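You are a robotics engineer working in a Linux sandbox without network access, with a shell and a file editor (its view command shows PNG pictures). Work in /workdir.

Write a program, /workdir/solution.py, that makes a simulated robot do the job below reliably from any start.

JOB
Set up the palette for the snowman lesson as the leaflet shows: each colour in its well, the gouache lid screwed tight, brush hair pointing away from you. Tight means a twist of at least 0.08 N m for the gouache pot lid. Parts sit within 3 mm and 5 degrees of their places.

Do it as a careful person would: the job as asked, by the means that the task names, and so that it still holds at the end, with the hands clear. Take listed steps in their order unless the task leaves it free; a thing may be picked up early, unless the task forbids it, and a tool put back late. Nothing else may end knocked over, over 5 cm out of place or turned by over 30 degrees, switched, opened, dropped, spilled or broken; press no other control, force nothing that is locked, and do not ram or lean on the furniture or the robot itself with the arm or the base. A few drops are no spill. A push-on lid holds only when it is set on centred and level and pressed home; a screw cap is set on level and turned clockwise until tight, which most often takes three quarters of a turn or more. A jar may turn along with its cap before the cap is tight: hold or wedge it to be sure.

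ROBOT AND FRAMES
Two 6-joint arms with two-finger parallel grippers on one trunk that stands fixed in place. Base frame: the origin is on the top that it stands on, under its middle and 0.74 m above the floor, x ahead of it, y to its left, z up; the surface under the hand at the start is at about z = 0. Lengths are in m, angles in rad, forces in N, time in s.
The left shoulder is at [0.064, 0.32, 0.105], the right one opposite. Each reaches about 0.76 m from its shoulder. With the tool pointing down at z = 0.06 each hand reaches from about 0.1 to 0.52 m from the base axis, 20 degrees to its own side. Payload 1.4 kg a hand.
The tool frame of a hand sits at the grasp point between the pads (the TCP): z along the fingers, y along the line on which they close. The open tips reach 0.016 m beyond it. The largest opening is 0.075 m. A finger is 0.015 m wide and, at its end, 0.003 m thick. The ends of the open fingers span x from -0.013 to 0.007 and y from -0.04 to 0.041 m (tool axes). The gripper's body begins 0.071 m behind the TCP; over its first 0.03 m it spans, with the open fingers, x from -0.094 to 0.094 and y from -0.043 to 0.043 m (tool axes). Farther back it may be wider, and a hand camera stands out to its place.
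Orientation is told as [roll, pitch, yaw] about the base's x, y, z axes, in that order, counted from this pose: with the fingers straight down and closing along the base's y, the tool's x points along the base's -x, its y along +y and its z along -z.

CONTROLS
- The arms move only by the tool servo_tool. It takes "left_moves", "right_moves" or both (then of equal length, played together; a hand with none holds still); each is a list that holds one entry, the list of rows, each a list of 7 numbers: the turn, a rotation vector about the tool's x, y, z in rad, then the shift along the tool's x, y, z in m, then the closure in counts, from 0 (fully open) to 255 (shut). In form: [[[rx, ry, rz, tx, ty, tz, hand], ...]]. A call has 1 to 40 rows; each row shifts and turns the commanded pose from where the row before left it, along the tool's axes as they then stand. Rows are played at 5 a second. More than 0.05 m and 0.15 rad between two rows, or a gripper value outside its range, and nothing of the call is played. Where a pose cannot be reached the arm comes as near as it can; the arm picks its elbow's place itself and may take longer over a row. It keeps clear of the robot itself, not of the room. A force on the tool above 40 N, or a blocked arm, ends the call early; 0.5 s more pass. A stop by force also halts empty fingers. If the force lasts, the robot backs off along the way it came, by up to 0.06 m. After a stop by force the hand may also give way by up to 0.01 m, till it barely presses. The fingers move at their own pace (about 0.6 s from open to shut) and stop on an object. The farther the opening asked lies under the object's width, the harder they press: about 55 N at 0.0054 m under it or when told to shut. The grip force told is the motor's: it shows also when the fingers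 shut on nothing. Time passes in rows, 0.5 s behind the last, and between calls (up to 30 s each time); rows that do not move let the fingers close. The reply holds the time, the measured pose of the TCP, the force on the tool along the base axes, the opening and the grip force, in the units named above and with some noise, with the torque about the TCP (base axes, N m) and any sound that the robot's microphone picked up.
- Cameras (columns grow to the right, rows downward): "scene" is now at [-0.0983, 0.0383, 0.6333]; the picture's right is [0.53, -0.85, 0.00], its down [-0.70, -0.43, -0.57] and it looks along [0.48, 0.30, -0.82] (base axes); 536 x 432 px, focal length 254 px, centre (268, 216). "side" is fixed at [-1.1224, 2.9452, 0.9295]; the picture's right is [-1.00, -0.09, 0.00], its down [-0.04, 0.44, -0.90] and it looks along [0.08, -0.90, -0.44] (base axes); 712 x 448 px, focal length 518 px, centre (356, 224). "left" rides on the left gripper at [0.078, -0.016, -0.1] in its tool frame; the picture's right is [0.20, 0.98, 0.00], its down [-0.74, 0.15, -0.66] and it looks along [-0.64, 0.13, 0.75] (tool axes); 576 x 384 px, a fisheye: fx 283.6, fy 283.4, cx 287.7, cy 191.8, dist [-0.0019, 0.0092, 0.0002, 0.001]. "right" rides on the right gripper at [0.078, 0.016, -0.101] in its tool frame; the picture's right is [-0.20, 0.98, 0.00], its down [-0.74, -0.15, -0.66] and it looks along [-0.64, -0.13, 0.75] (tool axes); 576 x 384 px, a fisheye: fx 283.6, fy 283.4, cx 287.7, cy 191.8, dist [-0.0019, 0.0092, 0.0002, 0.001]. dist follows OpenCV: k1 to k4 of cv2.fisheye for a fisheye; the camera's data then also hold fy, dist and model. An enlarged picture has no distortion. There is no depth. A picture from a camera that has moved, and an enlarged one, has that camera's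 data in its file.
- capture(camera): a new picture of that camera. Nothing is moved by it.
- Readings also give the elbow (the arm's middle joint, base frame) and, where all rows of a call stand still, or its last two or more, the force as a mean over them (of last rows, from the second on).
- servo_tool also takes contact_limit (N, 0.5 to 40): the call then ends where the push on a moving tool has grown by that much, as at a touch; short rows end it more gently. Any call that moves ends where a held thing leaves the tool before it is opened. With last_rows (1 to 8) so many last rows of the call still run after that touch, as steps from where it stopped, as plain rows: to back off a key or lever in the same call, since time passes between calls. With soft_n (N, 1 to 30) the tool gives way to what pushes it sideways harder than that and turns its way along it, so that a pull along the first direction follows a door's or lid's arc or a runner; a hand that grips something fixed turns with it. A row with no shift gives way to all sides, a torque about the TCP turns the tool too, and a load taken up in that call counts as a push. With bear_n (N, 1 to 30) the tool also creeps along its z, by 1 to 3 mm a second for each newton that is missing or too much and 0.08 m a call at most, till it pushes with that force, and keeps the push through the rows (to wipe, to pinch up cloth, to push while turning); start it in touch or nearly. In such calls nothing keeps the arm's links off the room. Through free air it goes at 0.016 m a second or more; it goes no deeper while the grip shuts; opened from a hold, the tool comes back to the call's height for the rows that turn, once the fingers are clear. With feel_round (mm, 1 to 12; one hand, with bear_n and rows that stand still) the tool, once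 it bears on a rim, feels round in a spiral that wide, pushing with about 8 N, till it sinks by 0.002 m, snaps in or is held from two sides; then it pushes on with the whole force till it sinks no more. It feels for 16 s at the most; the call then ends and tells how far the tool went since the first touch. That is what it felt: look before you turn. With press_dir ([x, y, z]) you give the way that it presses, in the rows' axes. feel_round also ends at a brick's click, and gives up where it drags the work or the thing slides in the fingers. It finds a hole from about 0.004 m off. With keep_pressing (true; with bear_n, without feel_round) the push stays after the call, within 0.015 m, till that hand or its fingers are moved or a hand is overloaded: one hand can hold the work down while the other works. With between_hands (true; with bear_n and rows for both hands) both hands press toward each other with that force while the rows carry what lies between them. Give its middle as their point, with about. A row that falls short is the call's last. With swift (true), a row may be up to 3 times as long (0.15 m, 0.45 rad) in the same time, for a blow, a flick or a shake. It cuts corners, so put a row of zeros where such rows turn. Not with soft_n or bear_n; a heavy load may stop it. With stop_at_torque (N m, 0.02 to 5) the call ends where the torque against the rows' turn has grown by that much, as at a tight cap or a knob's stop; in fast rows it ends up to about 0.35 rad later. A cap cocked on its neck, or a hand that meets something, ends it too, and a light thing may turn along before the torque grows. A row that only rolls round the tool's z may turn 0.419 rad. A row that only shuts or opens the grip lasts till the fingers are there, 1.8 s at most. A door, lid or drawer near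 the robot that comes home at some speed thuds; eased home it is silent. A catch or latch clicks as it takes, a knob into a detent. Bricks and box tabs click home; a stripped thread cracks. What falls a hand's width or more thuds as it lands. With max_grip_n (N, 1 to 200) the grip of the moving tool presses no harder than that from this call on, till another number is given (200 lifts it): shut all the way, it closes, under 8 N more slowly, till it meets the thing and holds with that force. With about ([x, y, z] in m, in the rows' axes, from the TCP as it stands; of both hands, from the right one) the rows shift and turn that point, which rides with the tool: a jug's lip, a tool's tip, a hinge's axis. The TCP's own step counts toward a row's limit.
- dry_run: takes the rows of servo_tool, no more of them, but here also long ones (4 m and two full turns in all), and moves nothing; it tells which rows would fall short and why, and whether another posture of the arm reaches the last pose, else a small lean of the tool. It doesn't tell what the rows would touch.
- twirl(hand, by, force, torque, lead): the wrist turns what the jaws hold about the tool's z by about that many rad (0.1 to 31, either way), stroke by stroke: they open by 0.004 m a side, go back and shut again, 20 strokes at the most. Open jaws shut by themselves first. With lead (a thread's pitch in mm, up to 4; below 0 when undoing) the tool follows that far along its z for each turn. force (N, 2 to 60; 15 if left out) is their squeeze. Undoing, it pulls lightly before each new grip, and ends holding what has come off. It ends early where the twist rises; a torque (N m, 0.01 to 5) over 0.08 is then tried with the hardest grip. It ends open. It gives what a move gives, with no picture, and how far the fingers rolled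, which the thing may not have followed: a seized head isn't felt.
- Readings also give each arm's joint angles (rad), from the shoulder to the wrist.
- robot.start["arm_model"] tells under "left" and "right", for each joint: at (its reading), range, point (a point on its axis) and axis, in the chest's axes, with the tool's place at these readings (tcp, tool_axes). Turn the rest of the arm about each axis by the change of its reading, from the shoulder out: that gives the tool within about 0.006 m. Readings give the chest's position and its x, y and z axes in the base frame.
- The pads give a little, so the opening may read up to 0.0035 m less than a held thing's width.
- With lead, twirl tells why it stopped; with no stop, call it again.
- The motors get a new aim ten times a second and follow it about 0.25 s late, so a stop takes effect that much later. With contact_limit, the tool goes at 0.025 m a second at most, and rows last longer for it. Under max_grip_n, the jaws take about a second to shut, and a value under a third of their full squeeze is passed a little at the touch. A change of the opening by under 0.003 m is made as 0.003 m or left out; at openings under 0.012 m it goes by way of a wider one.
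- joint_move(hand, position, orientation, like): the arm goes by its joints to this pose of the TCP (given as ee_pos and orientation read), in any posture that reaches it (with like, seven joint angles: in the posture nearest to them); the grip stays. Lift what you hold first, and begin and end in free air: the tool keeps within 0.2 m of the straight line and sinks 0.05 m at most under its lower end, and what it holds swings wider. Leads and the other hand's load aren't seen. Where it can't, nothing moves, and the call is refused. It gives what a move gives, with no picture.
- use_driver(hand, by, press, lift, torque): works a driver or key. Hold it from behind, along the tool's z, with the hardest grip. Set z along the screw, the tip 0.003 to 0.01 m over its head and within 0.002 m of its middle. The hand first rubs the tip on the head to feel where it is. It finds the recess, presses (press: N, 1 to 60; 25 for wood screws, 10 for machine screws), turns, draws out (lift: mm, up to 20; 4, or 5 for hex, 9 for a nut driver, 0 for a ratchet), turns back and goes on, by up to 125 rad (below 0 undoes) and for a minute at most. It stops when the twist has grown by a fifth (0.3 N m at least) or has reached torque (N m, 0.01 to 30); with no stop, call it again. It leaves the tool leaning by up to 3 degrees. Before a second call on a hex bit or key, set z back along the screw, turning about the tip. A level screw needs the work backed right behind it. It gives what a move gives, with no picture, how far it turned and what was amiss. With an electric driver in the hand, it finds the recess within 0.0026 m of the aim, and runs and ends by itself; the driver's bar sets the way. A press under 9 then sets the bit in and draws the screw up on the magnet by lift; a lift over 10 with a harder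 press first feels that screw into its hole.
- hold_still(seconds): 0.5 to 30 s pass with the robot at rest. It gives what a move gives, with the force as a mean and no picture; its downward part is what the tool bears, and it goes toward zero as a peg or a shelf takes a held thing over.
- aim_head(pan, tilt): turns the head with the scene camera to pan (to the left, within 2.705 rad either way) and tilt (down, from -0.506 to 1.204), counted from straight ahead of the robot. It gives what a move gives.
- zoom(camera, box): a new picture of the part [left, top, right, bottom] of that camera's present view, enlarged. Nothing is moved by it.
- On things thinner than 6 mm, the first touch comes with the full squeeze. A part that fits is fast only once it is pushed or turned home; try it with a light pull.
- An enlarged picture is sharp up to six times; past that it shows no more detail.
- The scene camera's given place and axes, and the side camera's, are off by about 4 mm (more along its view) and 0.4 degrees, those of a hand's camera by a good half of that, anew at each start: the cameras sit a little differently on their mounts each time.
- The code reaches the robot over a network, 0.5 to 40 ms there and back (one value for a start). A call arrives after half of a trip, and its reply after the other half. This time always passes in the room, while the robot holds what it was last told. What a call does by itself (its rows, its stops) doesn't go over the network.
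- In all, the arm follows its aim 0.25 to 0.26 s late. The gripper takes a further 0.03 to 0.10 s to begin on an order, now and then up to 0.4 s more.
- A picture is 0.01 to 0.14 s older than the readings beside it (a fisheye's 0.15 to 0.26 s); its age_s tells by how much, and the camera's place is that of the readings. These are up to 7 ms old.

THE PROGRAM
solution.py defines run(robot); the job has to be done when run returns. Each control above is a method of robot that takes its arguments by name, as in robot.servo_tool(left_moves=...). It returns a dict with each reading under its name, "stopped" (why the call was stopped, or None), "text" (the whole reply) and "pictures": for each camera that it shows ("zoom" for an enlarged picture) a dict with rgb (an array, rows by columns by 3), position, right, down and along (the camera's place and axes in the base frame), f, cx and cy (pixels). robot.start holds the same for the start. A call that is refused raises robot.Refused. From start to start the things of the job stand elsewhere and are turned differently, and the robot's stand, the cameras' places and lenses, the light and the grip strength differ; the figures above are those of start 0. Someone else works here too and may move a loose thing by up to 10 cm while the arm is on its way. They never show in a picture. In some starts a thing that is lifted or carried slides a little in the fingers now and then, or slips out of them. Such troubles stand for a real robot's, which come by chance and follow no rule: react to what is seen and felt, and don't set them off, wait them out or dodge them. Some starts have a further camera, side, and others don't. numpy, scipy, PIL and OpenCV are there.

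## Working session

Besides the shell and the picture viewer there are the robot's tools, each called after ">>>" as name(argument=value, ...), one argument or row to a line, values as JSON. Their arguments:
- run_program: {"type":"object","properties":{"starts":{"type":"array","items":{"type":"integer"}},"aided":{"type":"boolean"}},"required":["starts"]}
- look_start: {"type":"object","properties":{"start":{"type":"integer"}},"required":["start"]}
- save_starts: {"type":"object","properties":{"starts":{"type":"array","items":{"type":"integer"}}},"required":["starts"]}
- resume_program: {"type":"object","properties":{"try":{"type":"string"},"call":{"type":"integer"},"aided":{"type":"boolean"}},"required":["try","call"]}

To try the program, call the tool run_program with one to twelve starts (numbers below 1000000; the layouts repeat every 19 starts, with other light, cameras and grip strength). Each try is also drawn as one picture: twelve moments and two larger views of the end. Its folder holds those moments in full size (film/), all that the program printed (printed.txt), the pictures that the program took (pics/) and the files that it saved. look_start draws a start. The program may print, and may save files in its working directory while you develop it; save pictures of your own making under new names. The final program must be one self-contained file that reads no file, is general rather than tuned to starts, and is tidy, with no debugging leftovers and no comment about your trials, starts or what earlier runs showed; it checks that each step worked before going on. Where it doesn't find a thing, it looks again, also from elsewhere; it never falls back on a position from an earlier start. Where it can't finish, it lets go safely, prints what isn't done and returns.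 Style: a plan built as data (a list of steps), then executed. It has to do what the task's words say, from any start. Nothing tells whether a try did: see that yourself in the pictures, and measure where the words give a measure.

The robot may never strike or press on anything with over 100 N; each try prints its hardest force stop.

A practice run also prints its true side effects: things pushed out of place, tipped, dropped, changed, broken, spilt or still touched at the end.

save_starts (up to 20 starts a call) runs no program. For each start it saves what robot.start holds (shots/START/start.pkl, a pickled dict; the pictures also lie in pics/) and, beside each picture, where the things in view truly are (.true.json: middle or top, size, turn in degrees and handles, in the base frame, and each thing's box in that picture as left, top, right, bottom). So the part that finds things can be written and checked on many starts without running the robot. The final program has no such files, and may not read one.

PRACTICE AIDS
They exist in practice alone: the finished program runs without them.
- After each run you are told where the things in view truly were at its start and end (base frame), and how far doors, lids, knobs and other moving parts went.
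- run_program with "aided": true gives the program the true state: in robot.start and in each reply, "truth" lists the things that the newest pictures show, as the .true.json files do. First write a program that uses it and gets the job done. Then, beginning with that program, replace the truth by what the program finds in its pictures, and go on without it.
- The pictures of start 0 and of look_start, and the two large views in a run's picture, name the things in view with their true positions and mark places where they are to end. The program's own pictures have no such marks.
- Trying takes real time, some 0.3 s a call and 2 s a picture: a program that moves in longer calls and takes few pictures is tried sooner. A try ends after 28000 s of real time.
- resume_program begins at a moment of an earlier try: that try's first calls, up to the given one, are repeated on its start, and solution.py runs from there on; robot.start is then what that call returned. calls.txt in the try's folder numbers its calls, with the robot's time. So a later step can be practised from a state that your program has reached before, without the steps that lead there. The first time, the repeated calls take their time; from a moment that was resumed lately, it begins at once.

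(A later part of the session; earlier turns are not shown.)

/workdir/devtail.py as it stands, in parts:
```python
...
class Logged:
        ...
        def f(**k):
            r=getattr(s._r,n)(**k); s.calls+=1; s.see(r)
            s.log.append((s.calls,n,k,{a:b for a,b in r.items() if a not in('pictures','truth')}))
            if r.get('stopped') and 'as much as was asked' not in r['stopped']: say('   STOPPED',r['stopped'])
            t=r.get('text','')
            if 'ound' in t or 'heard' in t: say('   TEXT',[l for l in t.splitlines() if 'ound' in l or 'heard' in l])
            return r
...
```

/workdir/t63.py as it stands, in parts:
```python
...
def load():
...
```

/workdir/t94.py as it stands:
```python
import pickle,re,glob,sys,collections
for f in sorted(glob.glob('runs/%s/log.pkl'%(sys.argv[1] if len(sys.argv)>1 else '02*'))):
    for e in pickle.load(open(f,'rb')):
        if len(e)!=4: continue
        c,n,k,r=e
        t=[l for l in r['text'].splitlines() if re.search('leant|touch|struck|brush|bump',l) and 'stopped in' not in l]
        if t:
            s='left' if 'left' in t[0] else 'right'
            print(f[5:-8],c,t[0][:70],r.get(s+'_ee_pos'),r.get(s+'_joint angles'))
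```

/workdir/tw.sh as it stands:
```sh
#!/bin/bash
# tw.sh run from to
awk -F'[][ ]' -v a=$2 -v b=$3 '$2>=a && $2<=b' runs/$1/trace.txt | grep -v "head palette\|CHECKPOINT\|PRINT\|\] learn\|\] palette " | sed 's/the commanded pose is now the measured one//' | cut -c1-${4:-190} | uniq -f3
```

```bash
cd /workdir; export OMP_NUM_THREADS=1; for d in runs/031_*; do echo "== $d"; grep -E "TROUBLE|UNLOAD|NOT CONF|REVIEW|FAILED|CRASH|nudge |turn_lid|CONFIRMED (lid|round|wash)|PRINT.*rror" $d/trace.txt | sed 's/F \[.*M /M /; s/ tool (.*//' | cut -c1-140 | head -30; done; python t94.py '031*' | cut -c1-200
```

```text
== runs/031_start134
[267 446s 1258] nudge black pan None
[368 614s 1699] NOT CONFIRMED dipper 0.54 (0.6 1.8 4.9 | -0.3 -1.2 0.0) 
[368 614s 1699] TROUBLE in advance : the dipper does not sit in its place
[371 624s 1721] NOT CONFIRMED dipper 0.47 (-1.7 -4.1 7.3 | -1.2 -4.3 -0.0) 
[405 682s 1889] turn_lid 2.99 False M [0.05, 0.12, 0.02] w 33.9
[409 686s 1900] CONFIRMED lid 0.86 (1.2 0.6 -1.4 | -0.7 -0.6 -0.0) 
[411 693s 1913] CONFIRMED lid 0.84 (0.5 -0.5 -1.9 | -0.6 0.5 0.0) 
[416 707s 1952] turn_lid 3.09 False M [0.07, 0.01, 0.03] w 33.9
[420 711s 1962] CONFIRMED lid 0.87 (1.1 0.0 -3.3 | -0.5 -0.3 0.0) 
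[422 718s 1977] CONFIRMED lid 0.88 (-0.6 -0.8 -3.8 | -0.5 0.4 -0.0) 
[427 731s 2018] turn_lid 2.57 True M [0.02, 0.01, 0.0] w 34.3
[428 732s 2022] turn_lid 0.02 True M [-0.01, -0.03, 0.01] w 34.3
[432 736s 2034] CONFIRMED lid 0.87 (0.8 0.3 -4.9 | -0.6 -0.5 0.0) 
[451 763s 2101] CONFIRMED wash brush 0.91 (-2.0 -0.0 -0.0 | 0.0 -0.0 0.2) 
[486 822s 2232] NOT CONFIRMED round brush 0.85 (-6.4 1.0 0.1 | 0.0 -0.0 0.2) 
[486 822s 2232] TROUBLE in advance : the round brush does not sit in its place
[489 825s 2240] NOT CONFIRMED round brush 0.88 (-5.9 1.6 0.1 | -0.0 -0.0 0.1) 
[507 844s 2287] CONFIRMED round brush 0.87 (1.6 1.1 0.1 | -0.0 -0.0 0.1) 
[511 849s 2299] REVIEW undone []
== runs/031_start136
[385 671s 1912] TROUBLE in advance : no hand gets at the gouache pot
[438 791s 2275] TROUBLE in travel : the right arm was stopped on its way: out of reach
[509 912s 2518] turn_lid 3.28 False M [-0.09, -0.06, 0.04] w 34.3
[513 915s 2525] CONFIRMED lid 0.83 (0.9 1.0 -1.2 | 0.1 -0.2 0.0) 
[515 921s 2535] CONFIRMED lid 0.87 (-0.3 -0.8 -1.7 | -0.7 0.5 -0.0) 
[520 935s 2567] turn_lid 2.74 False M [-0.04, 0.02, 0.02] w 34.3
[524 938s 2574] CONFIRMED lid 0.81 (0.8 1.0 -2.6 | -0.0 -0.3 -0.0) 
[526 944s 2586] CONFIRMED lid 0.85 (-0.3 -0.8 -3.1 | -0.8 0.6 -0.0) 
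[531 958s 2620] turn_lid 2.45 True M [0.01, 0.03, 0.01] w 34.3
[532 959s 2623] turn_lid 0.05 True M [0.01, 0.03, 0.01] w 34.0
[536 963s 2631] CONFIRMED lid 0.85 (-0.1 0.3 -5.3 | -0.6 -0.6 0.0) 
[555 988s 2682] CONFIRMED wash brush 0.81 (0.5 -0.6 0.1 | -0.0 -0.0 -0.6) 
[574 1016s 2732] NOT CONFIRMED round brush 0.85 (2.4 -0.0 0.1 | 0.0 -0.1 0.0) 
[574 1016s 2732] TROUBLE in advance : the round brush does not sit in its place
[577 1019s 2738] NOT CONFIRMED round brush 0.86 (3.1 -0.4 0.1 | -0.0 -0.0 -0.0) 
[595 1039s 2778] CONFIRMED round brush 0.85 (-0.7 -0.5 0.1 | 0.0 -0.0 0.1) 
[600 1051s 2796] REVIEW undone []
== runs/031_start140
[154 238s 565] TROUBLE in grasp : the fingers met something on the way to the cobalt pan
[159 248s 583] TROUBLE in grasp : the fingers met something on the way to the cobalt pan
[166 268s 628] TROUBLE in grasp : the fingers did not close on the cobalt pan
[187 322s 783] TROUBLE in grasp : the fingers did not close on the cobalt pan
[189 325s 800] nudge cobalt pan ('left', np.float64(3.49), array([-65.,  65.,   0.]), '(180.0 356.5 23.5 | 130.9 -100.4 -15.9)')
[323 547s 1400] TROUBLE in grasp : the fingers did not close on the rose pan
[325 550s 1429] nudge rose pan ('left', np.float64(2.43), array([ 0., 72.,  0.]), '(174.6 288.2 24.5 | -84.7 -146.7 23.2)')
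[479 823s 2098] turn_lid 3.21 False M [0.08, 0.06, 0.02] w 34.2
[483 827s 2107] CONFIRMED lid 0.80 (1.2 0.1 -1.4 | -0.5 -0.4 -0.0) 
[485 834s 2124] CONFIRMED lid 0.81 (0.1 -0.7 -1.4 | -0.8 0.6 0.0) 
[490 848s 2162] turn_lid 3.20 False M [-0.05, 0.03, 0.03] w 33.9
[494 851s 2170] CONFIRMED lid 0.85 (1.1 0.0 -3.4 | -0.5 -0.2 -0.0) 
[496 858s 2183] CONFIRMED lid 0.87 (0.3 -0.7 -2.9 | -0.8 0.4 -0.0) 
[501 872s 2219] turn_lid 2.35 True M [-0.01, 0.0, -0.01] w 34.2
[502 873s 2222] turn_lid 0.04 True M [0.01, 0.01, -0.05] w 34.2
[506 876s 2230] CONFIRMED lid 0.83 (0.4 0.2 -3.9 | -0.2 -0.6 -0.0) 
[506 876s 2235] nudge wash brush None
[525 909s 2302] CONFIRMED wash brush 0.82 (-2.0 -0.3 -0.0 | 0.0 -0.0 0.2) 
[534 926s 2329] TROUBLE in travel : the right arm was stopped on its way: stopped in row 6 (right hand): the held thing left the tool; the c
[603 1057s 2567] CONFIRMED round brush 0.87 (0.3 0.4 0.1 | -0.0 -0.0 -0.3) 
[607 1063s 2579] REVIEW undone []
== runs/031_start141
[423 724s 1919] turn_lid 2.75 False M [-0.05, -0.01, 0.04] w 34.2
[427 728s 1926] CONFIRMED lid 0.81 (0.6 0.8 -1.4 | -0.8 -0.7 0.0) 
[429 734s 1936] CONFIRMED lid 0.83 (-0.4 -0.6 -2.2 | -0.6 0.8 0.0) 
[434 747s 1974] turn_lid 2.76 False M [-0.05, -0.02, 0.05] w 34.2
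[438 751s 1986] CONFIRMED lid 0.83 (0.5 0.8 -3.0 | -0.8 -0.7 -0.0) 
[440 758s 1997] CONFIRMED lid 0.80 (-0.2 -0.5 -3.9 | -0.5 0.6 -0.0) 
[445 771s 2037] turn_lid 2.74 False M [-0.08, -0.07, 0.1] w 33.9
[449 774s 2046] CONFIRMED lid 0.82 (0.5 0.7 -4.6 | -0.9 -0.6 0.0) 
[451 780s 2059] CONFIRMED lid 0.85 (-0.5 -0.7 -4.8 | -0.6 1.1 0.0) 
[456 789s 2077] turn_lid 0.27 True M [-0.02, 0.01, 0.01] w 33.9
[457 790s 2081] turn_lid 0.01 True M [-0.07, 0.0, 0.05] w 33.9
[461 793s 2091] CONFIRMED lid 0.86 (-0.8 -0.5 -5.1 | -0.4 0.8 -0.0) 
[480 817s 2145] CONFIRMED wash brush 0.74 (0.1 -0.6 -0.0 | -0.0 -0.0 -0.5) 
[499 844s 2207] CONFIRMED round brush 0.91 (1.4 -1.0 0.1 | 0.0 -0.0 -0.2) 
[504 855s 2225] REVIEW undone []
== runs/031_start146
[60 126s 333] TROUBLE in travel : the left arm was stopped on its way: stopped in row 7 (left hand): the held thing left the tool; the comma
[304 517s 1347] nudge rose pan ('left', np.float64(1.69), array([89., 24.,  0.]), '(1.0 -180.4 22.4 | 156.6 24.6 -21.6)')
[468 832s 2202] turn_lid 3.45 False M [-0.01, 0.01, -0.01] w 34.2
[472 836s 2210] CONFIRMED lid 0.86 (1.0 0.2 -1.8 | -0.6 -0.3 -0.0) 
[474 843s 2223] CONFIRMED lid 0.85 (-0.3 -0.7 -2.2 | -0.3 0.7 0.0) 
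[479 858s 2265] turn_lid 3.45 False M [-0.06, 0.03, 0.01] w 34.2
[483 861s 2274] CONFIRMED lid 0.86 (0.9 0.5 -3.4 | -0.6 -0.5 0.0) 
[485 869s 2285] CONFIRMED lid 0.82 (-0.5 -0.6 -3.8 | -0.5 0.8 0.0) 
[490 882s 2319] turn_lid 2.02 True M [0.01, 0.0, -0.04] w 34.2
[491 883s 2323] turn_lid 0.02 True M [0.01, -0.05, -0.04] w 34.4
[495 887s 2331] CONFIRMED lid 0.78 (-0.4 0.3 -4.6 | -0.7 -0.5 0.0) 
[502 898s 2349] TROUBLE in pick : the wash brush has slipped out of the fingers
[516 908s 2381] nudge wash brush None
[536 947s 2444] CONFIRMED wash brush 0.73 (-0.7 0.6 0.0 | -0.0 -0.0 -0.1) 
[570 999s 2539] CONFIRMED round brush 0.88 (0.7 -0.6 0.1 | -0.0 -0.1 -0.2) 
[575 1008s 2555] REVIEW undone []
== runs/031_start147
[49 104s 296] TROUBLE in grasp : the fingers did not close on the lemon pan
[315 551s 1375] TROUBLE in pick : the black pan has slipped out of the fingers
[385 667s 1727] nudge gouache pot ('left', np.float64(1.82), array([ 62., -36.,   0.]), '(9.4 193.0 20.0 | -156.9 42.1 -6.7)')
[433 792s 1958] TROUBLE in pick : the dipper has slipped out of the fingers
[500 904s 2224] turn_lid 2.76 False M [-0.07, -0.02, 0.01] w 34.0
[504 907s 2232] CONFIRMED lid 0.83 (0.7 0.8 -1.4 | -0.6 -0.6 0.0) 
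[506 914s 2245] CONFIRMED lid 0.85 (-0.4 -0.7 -2.2 | -0.4 0.7 0.0) 
[511 927s 2284] turn_lid 2.76 False M [-0.03, -0.08, 0.07] w 33.9
[515 930s 2294] CONFIRMED lid 0.86 (0.7 0.7 -3.0 | -0.5 -0.6 0.0) 
[517 937s 2306] CONFIRMED lid 0.84 (-0.3 -0.6 -3.8 | -0.3 0.6 0.0) 
[522 950s 2345] turn_lid 2.75 False M [-0.01, 0.03, 0.08] w 34.0
[526 953s 2352] CONFIRMED lid 0.86 (0.3 0.3 -5.1 | -0.6 -0.7 -0.0) 
[528 960s 2362] CONFIRMED lid 0.86 (-0.4 -0.6 -5.3 | -0.3 0.6 -0.0) 
[533 968s 2378] turn_lid 0.24 True M [0.03, 0.03, 0.0] w 34.2
[534 970s 2381] turn_lid 0.03 True M [0.03, 0.03, 0.0] w 34.3
[538 973s 2388] CONFIRMED lid 0.87 (-0.1 -0.2 -5.3 | -0.3 0.8 0.0) 
[545 984s 2406] TROUBLE in pick : the wash brush has slipped out of the fingers
[559 993s 2438] nudge wash brush None
[579 1033s 2501] CONFIRMED wash brush 0.84 (0.3 0.1 -0.0 | -0.0 -0.0 -0.5) 
[598 1060s 2554] CONFIRMED round brush 0.88 (0.5 -0.4 0.1 | -0.0 -0.1 -0.7) 
[603 1072s 2572] REVIEW undone []
== runs/031_start148
[181 305s 689] TROUBLE in examine : the violet pan is not where it was seen
[420 701s 1789] turn_lid 3.03 False M [-0.02, -0.03, 0.03] w 34.0
[424 705s 1798] CONFIRMED lid 0.84 (0.8 1.1 -1.0 | -0.7 -0.5 0.0) 
[426 712s 1813] CONFIRMED lid 0.66 (0.7 -1.0 0.2 | -1.2 0.4 -0.0) 
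[431 725s 1849] turn_lid 3.02 False M [-0.03, 0.08, 0.02] w 34.0
[435 729s 1857] CONFIRMED lid 0.85 (0.7 1.0 -2.7 | -0.6 -0.5 0.0) 
[437 736s 1870] CONFIRMED lid 0.77 (0.6 -1.0 -1.3 | -1.1 0.4 0.0) 
[442 750s 1918] turn_lid 2.44 True M [-0.01, 0.01, -0.03] w 34.3
[443 750s 1921] turn_lid 0.02 True M [0.05, -0.02, -0.04] w 34.3
[447 754s 1929] CONFIRMED lid 0.81 (-0.2 0.9 -4.1 | -0.4 -0.3 -0.0) 
[466 781s 1994] CONFIRMED wash brush 0.84 (-0.5 -0.1 0.0 | -0.0 -0.0 -0.6) 
[485 808s 2062] NOT CONFIRMED round brush 0.86 (3.1 -0.9 0.1 | 0.0 -0.1 -0.1) 
[485 808s 2062] TROUBLE in advance : the round brush does not sit in its place
[489 820s 2083] NOT CONFIRMED round brush 0.88 (3.6 -0.8 0.1 | -0.0 -0.0 -0.1) 
[507 839s 2131] CONFIRMED round brush 0.83 (0.4 -0.4 0.1 | 0.0 -0.1 -1.1) 
[512 850s 2152] REVIEW undone []
== runs/031_start150
[423 709s 1829] turn_lid 2.73 False M [-0.05, -0.07, 0.03] w 33.9
[427 713s 1839] CONFIRMED lid 0.81 (0.1 0.5 -2.2 | -1.1 -0.5 -0.0) 
[429 719s 1852] CONFIRMED lid 0.86 (-0.4 -0.6 -2.1 | -0.6 0.6 0.0) 
[434 732s 1895] turn_lid 2.75 False M [-0.06, -0.06, 0.0] w 34.1
[438 735s 1903] CONFIRMED lid 0.83 (0.8 0.1 -3.3 | -0.6 -0.4 0.0) 
[440 742s 1916] CONFIRMED lid 0.82 (-0.3 -0.5 -3.9 | -0.5 0.4 0.0) 
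[445 755s 1958] turn_lid 2.75 False M [-0.01, -0.03, 0.11] w 34.1
[449 758s 1967] CONFIRMED lid 0.85 (0.3 0.8 -4.5 | -0.9 -0.8 0.0) 
[451 764s 1979] CONFIRMED lid 0.87 (-0.5 -0.5 -5.6 | -0.6 0.3 0.0) 
[456 773s 1999] turn_lid 0.27 True M [0.01, -0.03, 0.02] w 34.1
[457 774s 2003] turn_lid 0.03 True M [0.02, -0.07, -0.03] w 34.1
[461 777s 2012] CONFIRMED lid 0.85 (-0.7 -0.2 -5.2 | -0.4 0.4 0.0) 
[480 801s 2076] CONFIRMED wash brush 0.71 (-0.3 -0.3 0.1 | -0.0 -0.1 -0.4) 
[501 831s 2149] CONFIRMED round brush 0.89 (1.5 -0.8 0.1 | -0.0 -0.1 0.0) 
[506 842s 2170] REVIEW undone []
```

```bash
cd /workdir; export OMP_NUM_THREADS=1; ls runs/031_start134/pics | tail -4; cat > t108.py <<'E'
# montage of the last two head views of each run
import sys,glob,cv2,numpy as np
tiles=[]
for d in sorted(glob.glob('/workdir/runs/'+sys.argv[1])):
    fs=sorted(glob.glob(d+'/views/*_head.pkl'))[-2:]
    if fs:
        import pickle; ims=[cv2.imdecode(pickle.load(open(f,'rb'))['view']['rgb'],1)[:,:,::-1] for f in fs]
    else:
        ims=[cv2.imread(f) for f in sorted(glob.glob(d+'/pics/*zoom*.png'),key=lambda f:int(f.split('/')[-1].split('_')[0]))[-2:]]
    t=np.hstack([cv2.resize(np.ascontiguousarray(i),(400,322),interpolation=cv2.INTER_AREA) for i in ims]); cv2.putText(t,d.split('start')[-1],(5,22),0,.8,(0,0,255),2); tiles.append(t)
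if len(tiles)%2: tiles.append(0*tiles[0])
cv2.imwrite('/workdir/v/a.png',np.vstack([np.hstack(tiles[i:i+2]) for i in range(0,len(tiles),2)]))
E
python t108.py '031*'
```

```text
551_zoom.json
551_zoom.png
552_zoom.json
552_zoom.png
```

View /workdir/v/a.png

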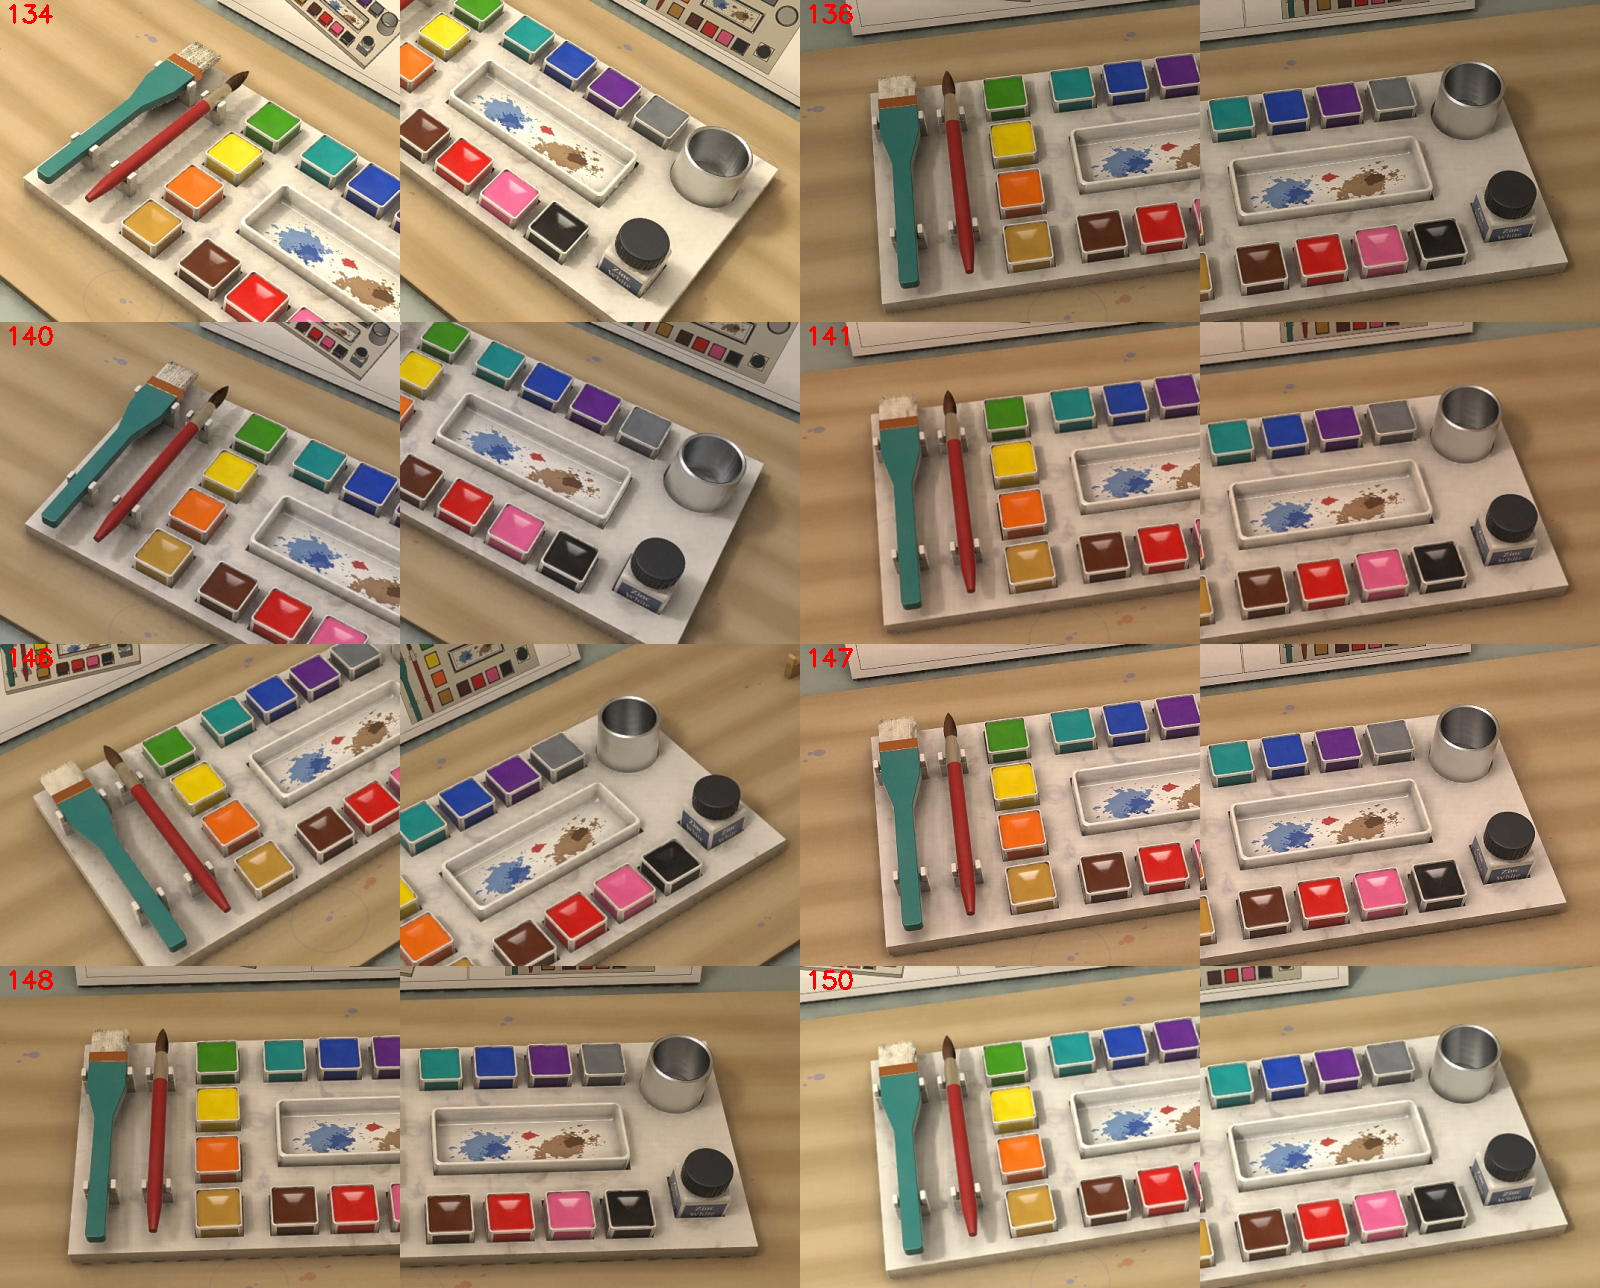

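```bash
cd /workdir; cp -r src v/src_run031; bash tw.sh 031_start134 466 507 150; echo; bash tw.sh 031_start136 555 577 150; echo; bash tw.sh 031_start148 466 489 150
```

```text
[467 795s 2166] examine round brush moved [9.3 1.3 1. ] 0.7 deg tilt 0.2 z 23.9 score 0.71 
[470 801s 2174]    miss [1.1 1.5 1.1] [ 0.1 -0.3  0. ] F [-1.6, 1.1, -1.1]  
[472 804s 2180] picked round brush w 10.5 19.5
[474 809s 2194] load 0.55/0.43 change (tool axes) [ 3.9  0.2 -0.1] [ 0.3 -0.9  0.5] y 0.6 w 10.5 
[477 812s 2203]    miss [ 0.6 -0.   1. ] [ 0.1 -0.1 -0.2] F [-0.3, -0.3, 0.3]  
[478 812s 2207] load 0.65/0.46 change (tool axes) [-3.1  0.2  0.3] [ 0.2 -4.5  0.4] y 1.0 w 10.5 
[479 814s 2212]    miss [-0.4  0.6  2. ] [-0.1 -0.2 -0.1] F [-1.4, 0.6, -0.9]  
[480 814s 2215] load 0.65/0.45 change (tool axes) [-0.1  0.  -0.1] [0.  0.3 0. ] y 1.0 w 10.5 
[481 816s 2218]    miss [-0.5 -0.   0.7] [-0.2  0.2 -0.1] F [-0.3, 0.0, 0.3]  
[482 818s 2224]    miss [-0.7 -0.1 -1.2] [-0.2 -0.   0. ] F [-0.4, -0.6, 0.2]  
[486 822s 2232] NOT CONFIRMED round brush 0.85 (-6.4 1.0 0.1 | 0.0 -0.0 0.2) 
[486 822s 2232] TROUBLE in advance : the round brush does not sit in its place
[487 823s 2234] plan round brush left cost 0.0 slant 0/0 open 27 home True skew 0 to (341.6 420.5 37.6 | 0.0 0.0 0.6)
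[489 825s 2240] NOT CONFIRMED round brush 0.88 (-5.9 1.6 0.1 | -0.0 -0.0 0.1) 
[490 825s 2243] examine round brush moved [-0.4 -1.6 -0.2] 0.2 deg tilt 0.0 z 37.5 score 0.92 
[493 829s 2250]    miss [-1.2  0.7  1.3] [0.1 0.  0.2] F [0.7, -1.0, 0.8]  
[495 833s 2257] picked round brush w 10.5 21.3
[497 834s 2261] load 0.75/0.43 change (tool axes) [ 0.6  0.3 -0.1] [ 0.1 -0.2 -0. ] y 0.3 w 10.5 
[500 837s 2269]    miss [ 0.1 -0.   0.9] [-0.2  0.  -0. ] F [-0.1, 0.1, 0.5]  
[501 837s 2271] load 0.79/0.43 change (tool axes) [ 0.3  0.  -0.1] [0.  0.4 0.2] y 0.4 w 10.5 
[502 838s 2274]    miss [-0.2 -0.5  0.4] [-0.2  0.5 -0.2] F [-0.1, 0.5, -0.4]  
[503 840s 2278]    miss [ 1.2 -0.3  1.5] [ 0.1  0.1 -0.2] F [1.1, 0.4, 5.9]  
[507 844s 2287] CONFIRMED round brush 0.87 (1.6 1.1 0.1 | -0.0 -0.0 0.1) 
[507 844s 2287] STEP put the round brush in its place done

[555 988s 2682] CONFIRMED wash brush 0.81 (0.5 -0.6 0.1 | -0.0 -0.0 -0.6) 
[555 988s 2682] STEP put the wash brush in its place done
[555 988s 2682] plan round brush right cost 0.0 slant 0/0 open 27 home True skew 0 to (357.6 14.4 37.6 | 0.0 0.0 -0.5)
[557 993s 2689] examine round brush moved [ 0.2 -0.6  0.3] 0.3 deg tilt 0.2 z 24.2 score 0.90 
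[560 998s 2695]    miss [-0.4  0.3  0.7] [-0.1  0.1  0.2] F [1.0, -0.7, 0.0]  
[562 1001s 2699] picked round brush w 10.5 27.7
[564 1006s 2709] load 0.78/0.40 change (tool axes) [ 2.6 -0.1  5. ] [-0.   8.4  0.1] y -0.1 w 10.5 
[567 1009s 2717]    miss [-0.3 -0.1  1.2] [0.  0.1 0.2] F [0.1, 1.0, 0.3]  
[568 1009s 2719] load 0.73/0.41 change (tool axes) [ 0.1 -0.1 -0.1] [ 0.  -0.1  0.2] y -0.0 w 10.5 
[569 1011s 2721]    miss [ 0.  -0.2  1.1] [ 0.1  0.  -0.2] F [0.8, 0.8, 0.6]  
[570 1013s 2725]    miss [ 0.7 -0.4  2.6] [ 0.2 -0.  -0.2] F [0.7, 0.0, 4.5]  
[574 1016s 2732] NOT CONFIRMED round brush 0.85 (2.4 -0.0 0.1 | 0.0 -0.1 0.0) 
[574 1016s 2732] TROUBLE in advance : the round brush does not sit in its place
[575 1018s 2734] plan round brush right cost 0.0 slant 0/0 open 27 home True skew 0 to (357.6 14.4 37.6 | 0.0 0.0 -0.5)
[577 1019s 2738] NOT CONFIRMED round brush 0.86 (3.1 -0.4 0.1 | -0.0 -0.0 -0.0) 

[466 781s 1994] CONFIRMED wash brush 0.84 (-0.5 -0.1 0.0 | -0.0 -0.0 -0.6) 
[466 781s 1994] STEP put the wash brush in its place done
[466 781s 1994] plan round brush right cost 0.6 slant 10/10 open 27 home True skew 0 to (349.1 66.2 37.6 | 0.0 0.0 -0.1)
[468 785s 2003] examine round brush moved [-0.8 -1.2  0.6] 0.3 deg tilt 0.4 z 24.4 score 0.85 
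[471 790s 2010]    miss [ 0.2 -0.5  1.2] [-0.1 -0.   0. ] F [-0.1, 0.4, 0.4]  
[473 793s 2018] picked round brush w 10.5 19.3
[475 797s 2031] load 0.75/0.41 change (tool axes) [ 2.7 -0.1  3. ] [-0.1  5.4 -0.1] y -0.2 w 10.5 
[478 801s 2042]    miss [ 0.2 -0.8 -0.8] [-0.   0.1 -0.1] F [1.3, 1.3, -0.5]  
[479 801s 2045] load 0.75/0.42 change (tool axes) [ 0.1 -0.1 -0.2] [-0.   0.1  0. ] y -0.4 w 10.5 
[480 803s 2047]    miss [-0.6 -0.3  1. ] [-0.1 -0.1 -0. ] F [-0.1, -0.7, -0.5]  
[481 805s 2052]    miss [-0.5  0.2  2.3] [-0.1 -0.1 -0. ] F [0.9, 1.4, 2.7]  
[485 808s 2062] NOT CONFIRMED round brush 0.86 (3.1 -0.9 0.1 | 0.0 -0.1 -0.1) 
[485 808s 2062] TROUBLE in advance : the round brush does not sit in its place
[486 810s 2065] plan round brush left cost 0.0 slant 0/0 open 27 home True skew 0 to (349.1 66.2 37.6 | 0.0 0.0 -0.1)
[489 820s 2083] NOT CONFIRMED round brush 0.88 (3.6 -0.8 0.1 | -0.0 -0.0 -0.1) 
```

```bash
cd /workdir; bash tw.sh 031_start140 146 215 165; echo; bash tw.sh 031_start140 312 328 165; echo; bash tw.sh 031_start136 376 445 165 | grep -v "  miss"
```

```text
[146 228s 547]    miss [ 0.3 -0.4  1.1] [-0.3 -0.1  0.1] F [-0.4, -0.4, -0.4]  
[150 232s 553] CONFIRMED turquoise pan 0.85 (0.2 0.4 0.2 | -0.5 -0.2 -0.2) 
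[150 232s 553] STEP put the turquoise pan in its place done
[150 232s 554] plan cobalt pan left cost 0.3 slant 1/0 open 41 home True skew 0 to (427.5 175.3 14.0 | 0.0 0.0 0.2)
[152 235s 561] examine cobalt pan moved [-2.6  0.1  0.1] 0.8 deg tilt 1.2 z 0.4 score 0.89 
[154 238s 565] TROUBLE in grasp : the fingers met something on the way to the cobalt pan
[155 239s 566] plan cobalt pan left cost 0.9 slant 11/10 open 41 home True skew 0 to (427.5 175.3 14.0 | -0.0 -0.0 -179.8)
[157 246s 578] examine cobalt pan moved [0.5 0.2 0.6] 0.9 deg tilt 1.2 z 1.1 score 0.94 
[159 248s 583] TROUBLE in grasp : the fingers met something on the way to the cobalt pan
[160 250s 592] plan cobalt pan left cost 2.3 slant 1/0 open 61 home True skew 36 to (427.5 175.3 14.0 | 0.0 0.0 0.2)
[162 260s 614] examine cobalt pan moved [-0.9 -0.9  0.1] 2.3 deg tilt 2.4 z 1.2 score 0.82 
[165 266s 624]    miss [-0.5 -0.2  0.1] [-0.1  0.  -0.1] F [0.4, 0.2, 0.4]  
[166 268s 628] TROUBLE in grasp : the fingers did not close on the cobalt pan
[180 276s 706] surveyed; missing [] doubtful [] tilted [('rose pan', 25), ('gouache pot', 28)]
[181 276s 756] plan cobalt pan left cost 2.4 slant 2/0 open 61 home True skew 36 to (427.5 175.3 14.0 | -0.0 -0.0 -179.8)
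[183 316s 774] examine cobalt pan moved [ 0.5 -1.3  0.3] 2.2 deg tilt 1.6 z 1.5 score 0.88 
[186 321s 781]    miss [-0.4 -0.3  0.6] [-0. -0. -0.] F [0.8, 0.3, -0.2]  
[187 322s 783] TROUBLE in grasp : the fingers did not close on the cobalt pan
[189 325s 794] plan cobalt pan left cost 3.3 slant 14/0 open 53 home True skew 27 to (427.5 175.3 14.0 | 0.0 0.0 0.2)
[189 325s 800] nudge cobalt pan ('left', np.float64(3.49), array([-65.,  65.,   0.]), '(180.0 356.5 23.5 | 130.9 -100.4 -15.9)')
[191 342s 827]    miss [-0.6 -0.6  0.4] [-0.1 -0.  -0.2] F [-0.4, -1.3, 0.3]  
[192 348s 847]    miss [ 0.6 -0.8  0.6] [-0.1 -0.1  0. ] F [0.0, 0.1, -0.9]  
[205 353s 882] surveyed; missing [] doubtful [] tilted [('rose pan', 26), ('gouache pot', 28)]
[205 353s 882] nudged to (89.1 443.2 1.5 | -0.6 1.5 46.4)
[205 353s 882] plan cobalt pan left cost 0.4 slant 2/0 open 41 home True skew 0 to (427.5 175.3 14.0 | -0.0 -0.0 -179.8)
[207 365s 902] examine cobalt pan moved [  0.2 -23.4  -0.3] 40.9 deg tilt 0.8 z 1.2 score 0.93 
[207 365s 908] plan cobalt pan left cost 2.8 slant 31/30 open 50 home False skew 0 to (146.3 -21.9 0.0 | 0.0 0.0 30.0)
[209 373s 924] examine cobalt pan moved [-0.6 -0.3  2.2] 1.1 deg tilt 0.3 z 3.4 score 0.98 
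[212 378s 934]    miss [-0.2  0.6  0.4] [-0.2  0.1 -0.1] F [-0.1, -0.5, 0.4]  
[214 382s 944] picked cobalt pan w 33.6 16.5

[312 524s 1349]    miss [-0.  -0.5  0.6] [-0.1 -0.1  0.2] F [-1.0, -0.2, -0.2]  
[313 526s 1354]    miss [0.3 0.1 1.6] [ 0.1 -0.   0. ] F [0.7, -0.5, 6.5]  
[317 530s 1362] CONFIRMED red pan 0.84 (-0.2 0.3 0.1 | 0.6 1.3 -0.3) 
[317 530s 1362] STEP put the red pan in its place done
[317 530s 1367] plan rose pan left cost 3.2 slant 14/40 open 65 home False skew 36 to (116.2 7.9 0.0 | 0.0 0.0 -60.0)
[319 537s 1384] examine rose pan moved [-0.5  1.3  2.6] 0.3 deg tilt 25.3 z 9.3 score 0.98 
[322 542s 1391]    miss [ 0.1 -0.1  0.3] [ 0.   0.  -0.2] F [0.5, 0.7, 0.1]  
[323 547s 1400] TROUBLE in grasp : the fingers did not close on the rose pan
[325 550s 1413] plan rose pan right cost 4.1 slant 43/40 open 60 home False skew 27 to (146.3 -21.9 0.0 | -0.0 -0.0 -90.0)
[325 550s 1429] nudge rose pan ('left', np.float64(2.43), array([ 0., 72.,  0.]), '(174.6 288.2 24.5 | -84.7 -146.7 23.2)')
[327 575s 1467]    miss [-0.1 -0.6  0.6] [ 0.1 -0.1 -0.1] F [-0.2, -0.3, 0.4]  
[328 581s 1480]    miss [ 0.3 -0.6 -0.6] [-0.5  0.1  0.5] F [-1.1, -0.6, 0.1]  

[377 661s 1881] load 0.47/0.88 change (tool axes) [ 0.5 -0.2 -0.6] [ 0.2  2.5 -0.1] y -0.2 w 55.9 
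[379 663s 1889] load 0.48/0.87 change (tool axes) [ 0.1  0.  -0.2] [-0.1  0.1  0. ] y -0.3 w 55.9 
[385 671s 1910] CONFIRMED mixing dish 0.95 (-0.3 -0.7 0.1 | -0.1 0.4 -0.0) 
[385 671s 1910] STEP put the mixing dish in its place done
[385 671s 1911] plan gouache pot None
[385 671s 1912] TROUBLE in advance : no hand gets at the gouache pot
[399 684s 1971] surveyed; missing ['gouache pot'] doubtful [] tilted []
[436 755s 2228] surveyed; missing [] doubtful ['gouache pot'] tilted [('gouache pot', 17)]
[436 755s 2231] plan gouache pot right cost 2.6 slant 25/20 open 65 home True skew 17 to (299.1 -272.1 14.0 | 0.0 0.0 179.5)
[438 791s 2275] TROUBLE in travel : the right arm was stopped on its way: out of reach
[439 792s 2282] plan gouache pot right cost 2.7 slant 21/30 open 64 home False skew 17 to (146.3 -23.7 0.0 | -0.0 -0.0 -120.0)
[441 802s 2296] examine gouache pot moved [-1.2 -0.7  5.3] 3.2 deg tilt 15.2 z 7.2 score 0.80 
```

```bash
cd /workdir && ls && wc -l src/*.py solution.py && cat build.py && diff -rq src v/src_run031
```

```text
__pycache__
build.py
dev.py
devrun.py
devtail.py
dims.py
dims2.py
e1.py
e10.py
e11.py
e12.py
e13.py
e14.py
e15.py
e16.py
e17.py
e18.py
e19.py
e2.py
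e20.py
e21.py
e22.py
e23.py
e24.py
e25.py
e26.py
e27.py
e28.py
e29.py
e3.py
e30.py
e31.py
e32.py
e33.py
e34.py
e35.py
e36.py
e37.py
e38.py
e39.py
e4.py
e40.py
e41.py
e5.py
e6.py
e7.py
e8.py
e9.py
ed.py
fit.py
h.py
lib.py
mont.py
pics
runs
shots
solution.py
src
start0
t1.py
t10.py
t100.py
t101.py
t102.py
t103.py
t104.py
t105.py
t106.py
t107.py
t108.py
t11.py
t12.py
t13.py
t14.py
t15.py
t16.py
t17.py
t18.py
t19.py
t2.py
t20.py
t21.py
t22.py
t23.py
t24.py
t25.py
t26.py
t27.py
t28.py
t29.py
t3.py
t30.py
t31.py
t32.py
t33.py
t34.py
t35.py
t36.py
t37.py
t38.py
t39.py
t4.py
t40.py
t41.py
t42.py
t43.py
t44.py
t45.py
t46.py
t47.py
t48.py
t49.py
t5.py
t50.py
t51.py
t52.py
t53.py
t54.py
t55.py
t56.py
t57.py
t58.py
t59.py
t6.py
t60.py
t61.py
t62.py
t63.py
t64.py
t65.py
t66.py
t67.py
t68.py
t69.py
t7.py
t70.py
t71.py
t72.py
t73.py
t74.py
t75.py
t76.py
t77.py
t78.py
t79.py
t8.py
t80.py
t81.py
t82.py
t83.py
t84.py
t85.py
t86.py
t87.py
t88.py
t89.py
t9.py
t90.py
t91.py
t92.py
t93.py
t94.py
t95.py
t96.py
t97.py
t98.py
t99.py
tr.sh
truth.pkl
tw.sh
v
x1.py
x2.py
x3.py
x4.py
x5.py
x6.py
x7.py
x8.py
x9.py
   104 src/a_geometry.py
   247 src/b_vision.py
   184 src/c_shapes.py
   311 src/d_arm.py
   155 src/e_desk.py
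   258 src/f_finding.py
    75 src/g_motion.py
   316 src/h_grasps.py
   652 src/i_job.py
  2437 solution.py
  4739 total
"""build.py [dev]: writes solution.py"""
import sys,glob
src=''.join(open(f).read() for f in sorted(glob.glob('/workdir/src/*.py')))
if len(sys.argv)>1: src+='\n\n'+open('/workdir/devtail.py').read()+'\n'+(open(sys.argv[1]).read() if sys.argv[1]!='dev' else '')
open('/workdir/solution.py','w').write(src)
compile(src,'solution.py','exec'); print(len(src.splitlines()),'lines')
```

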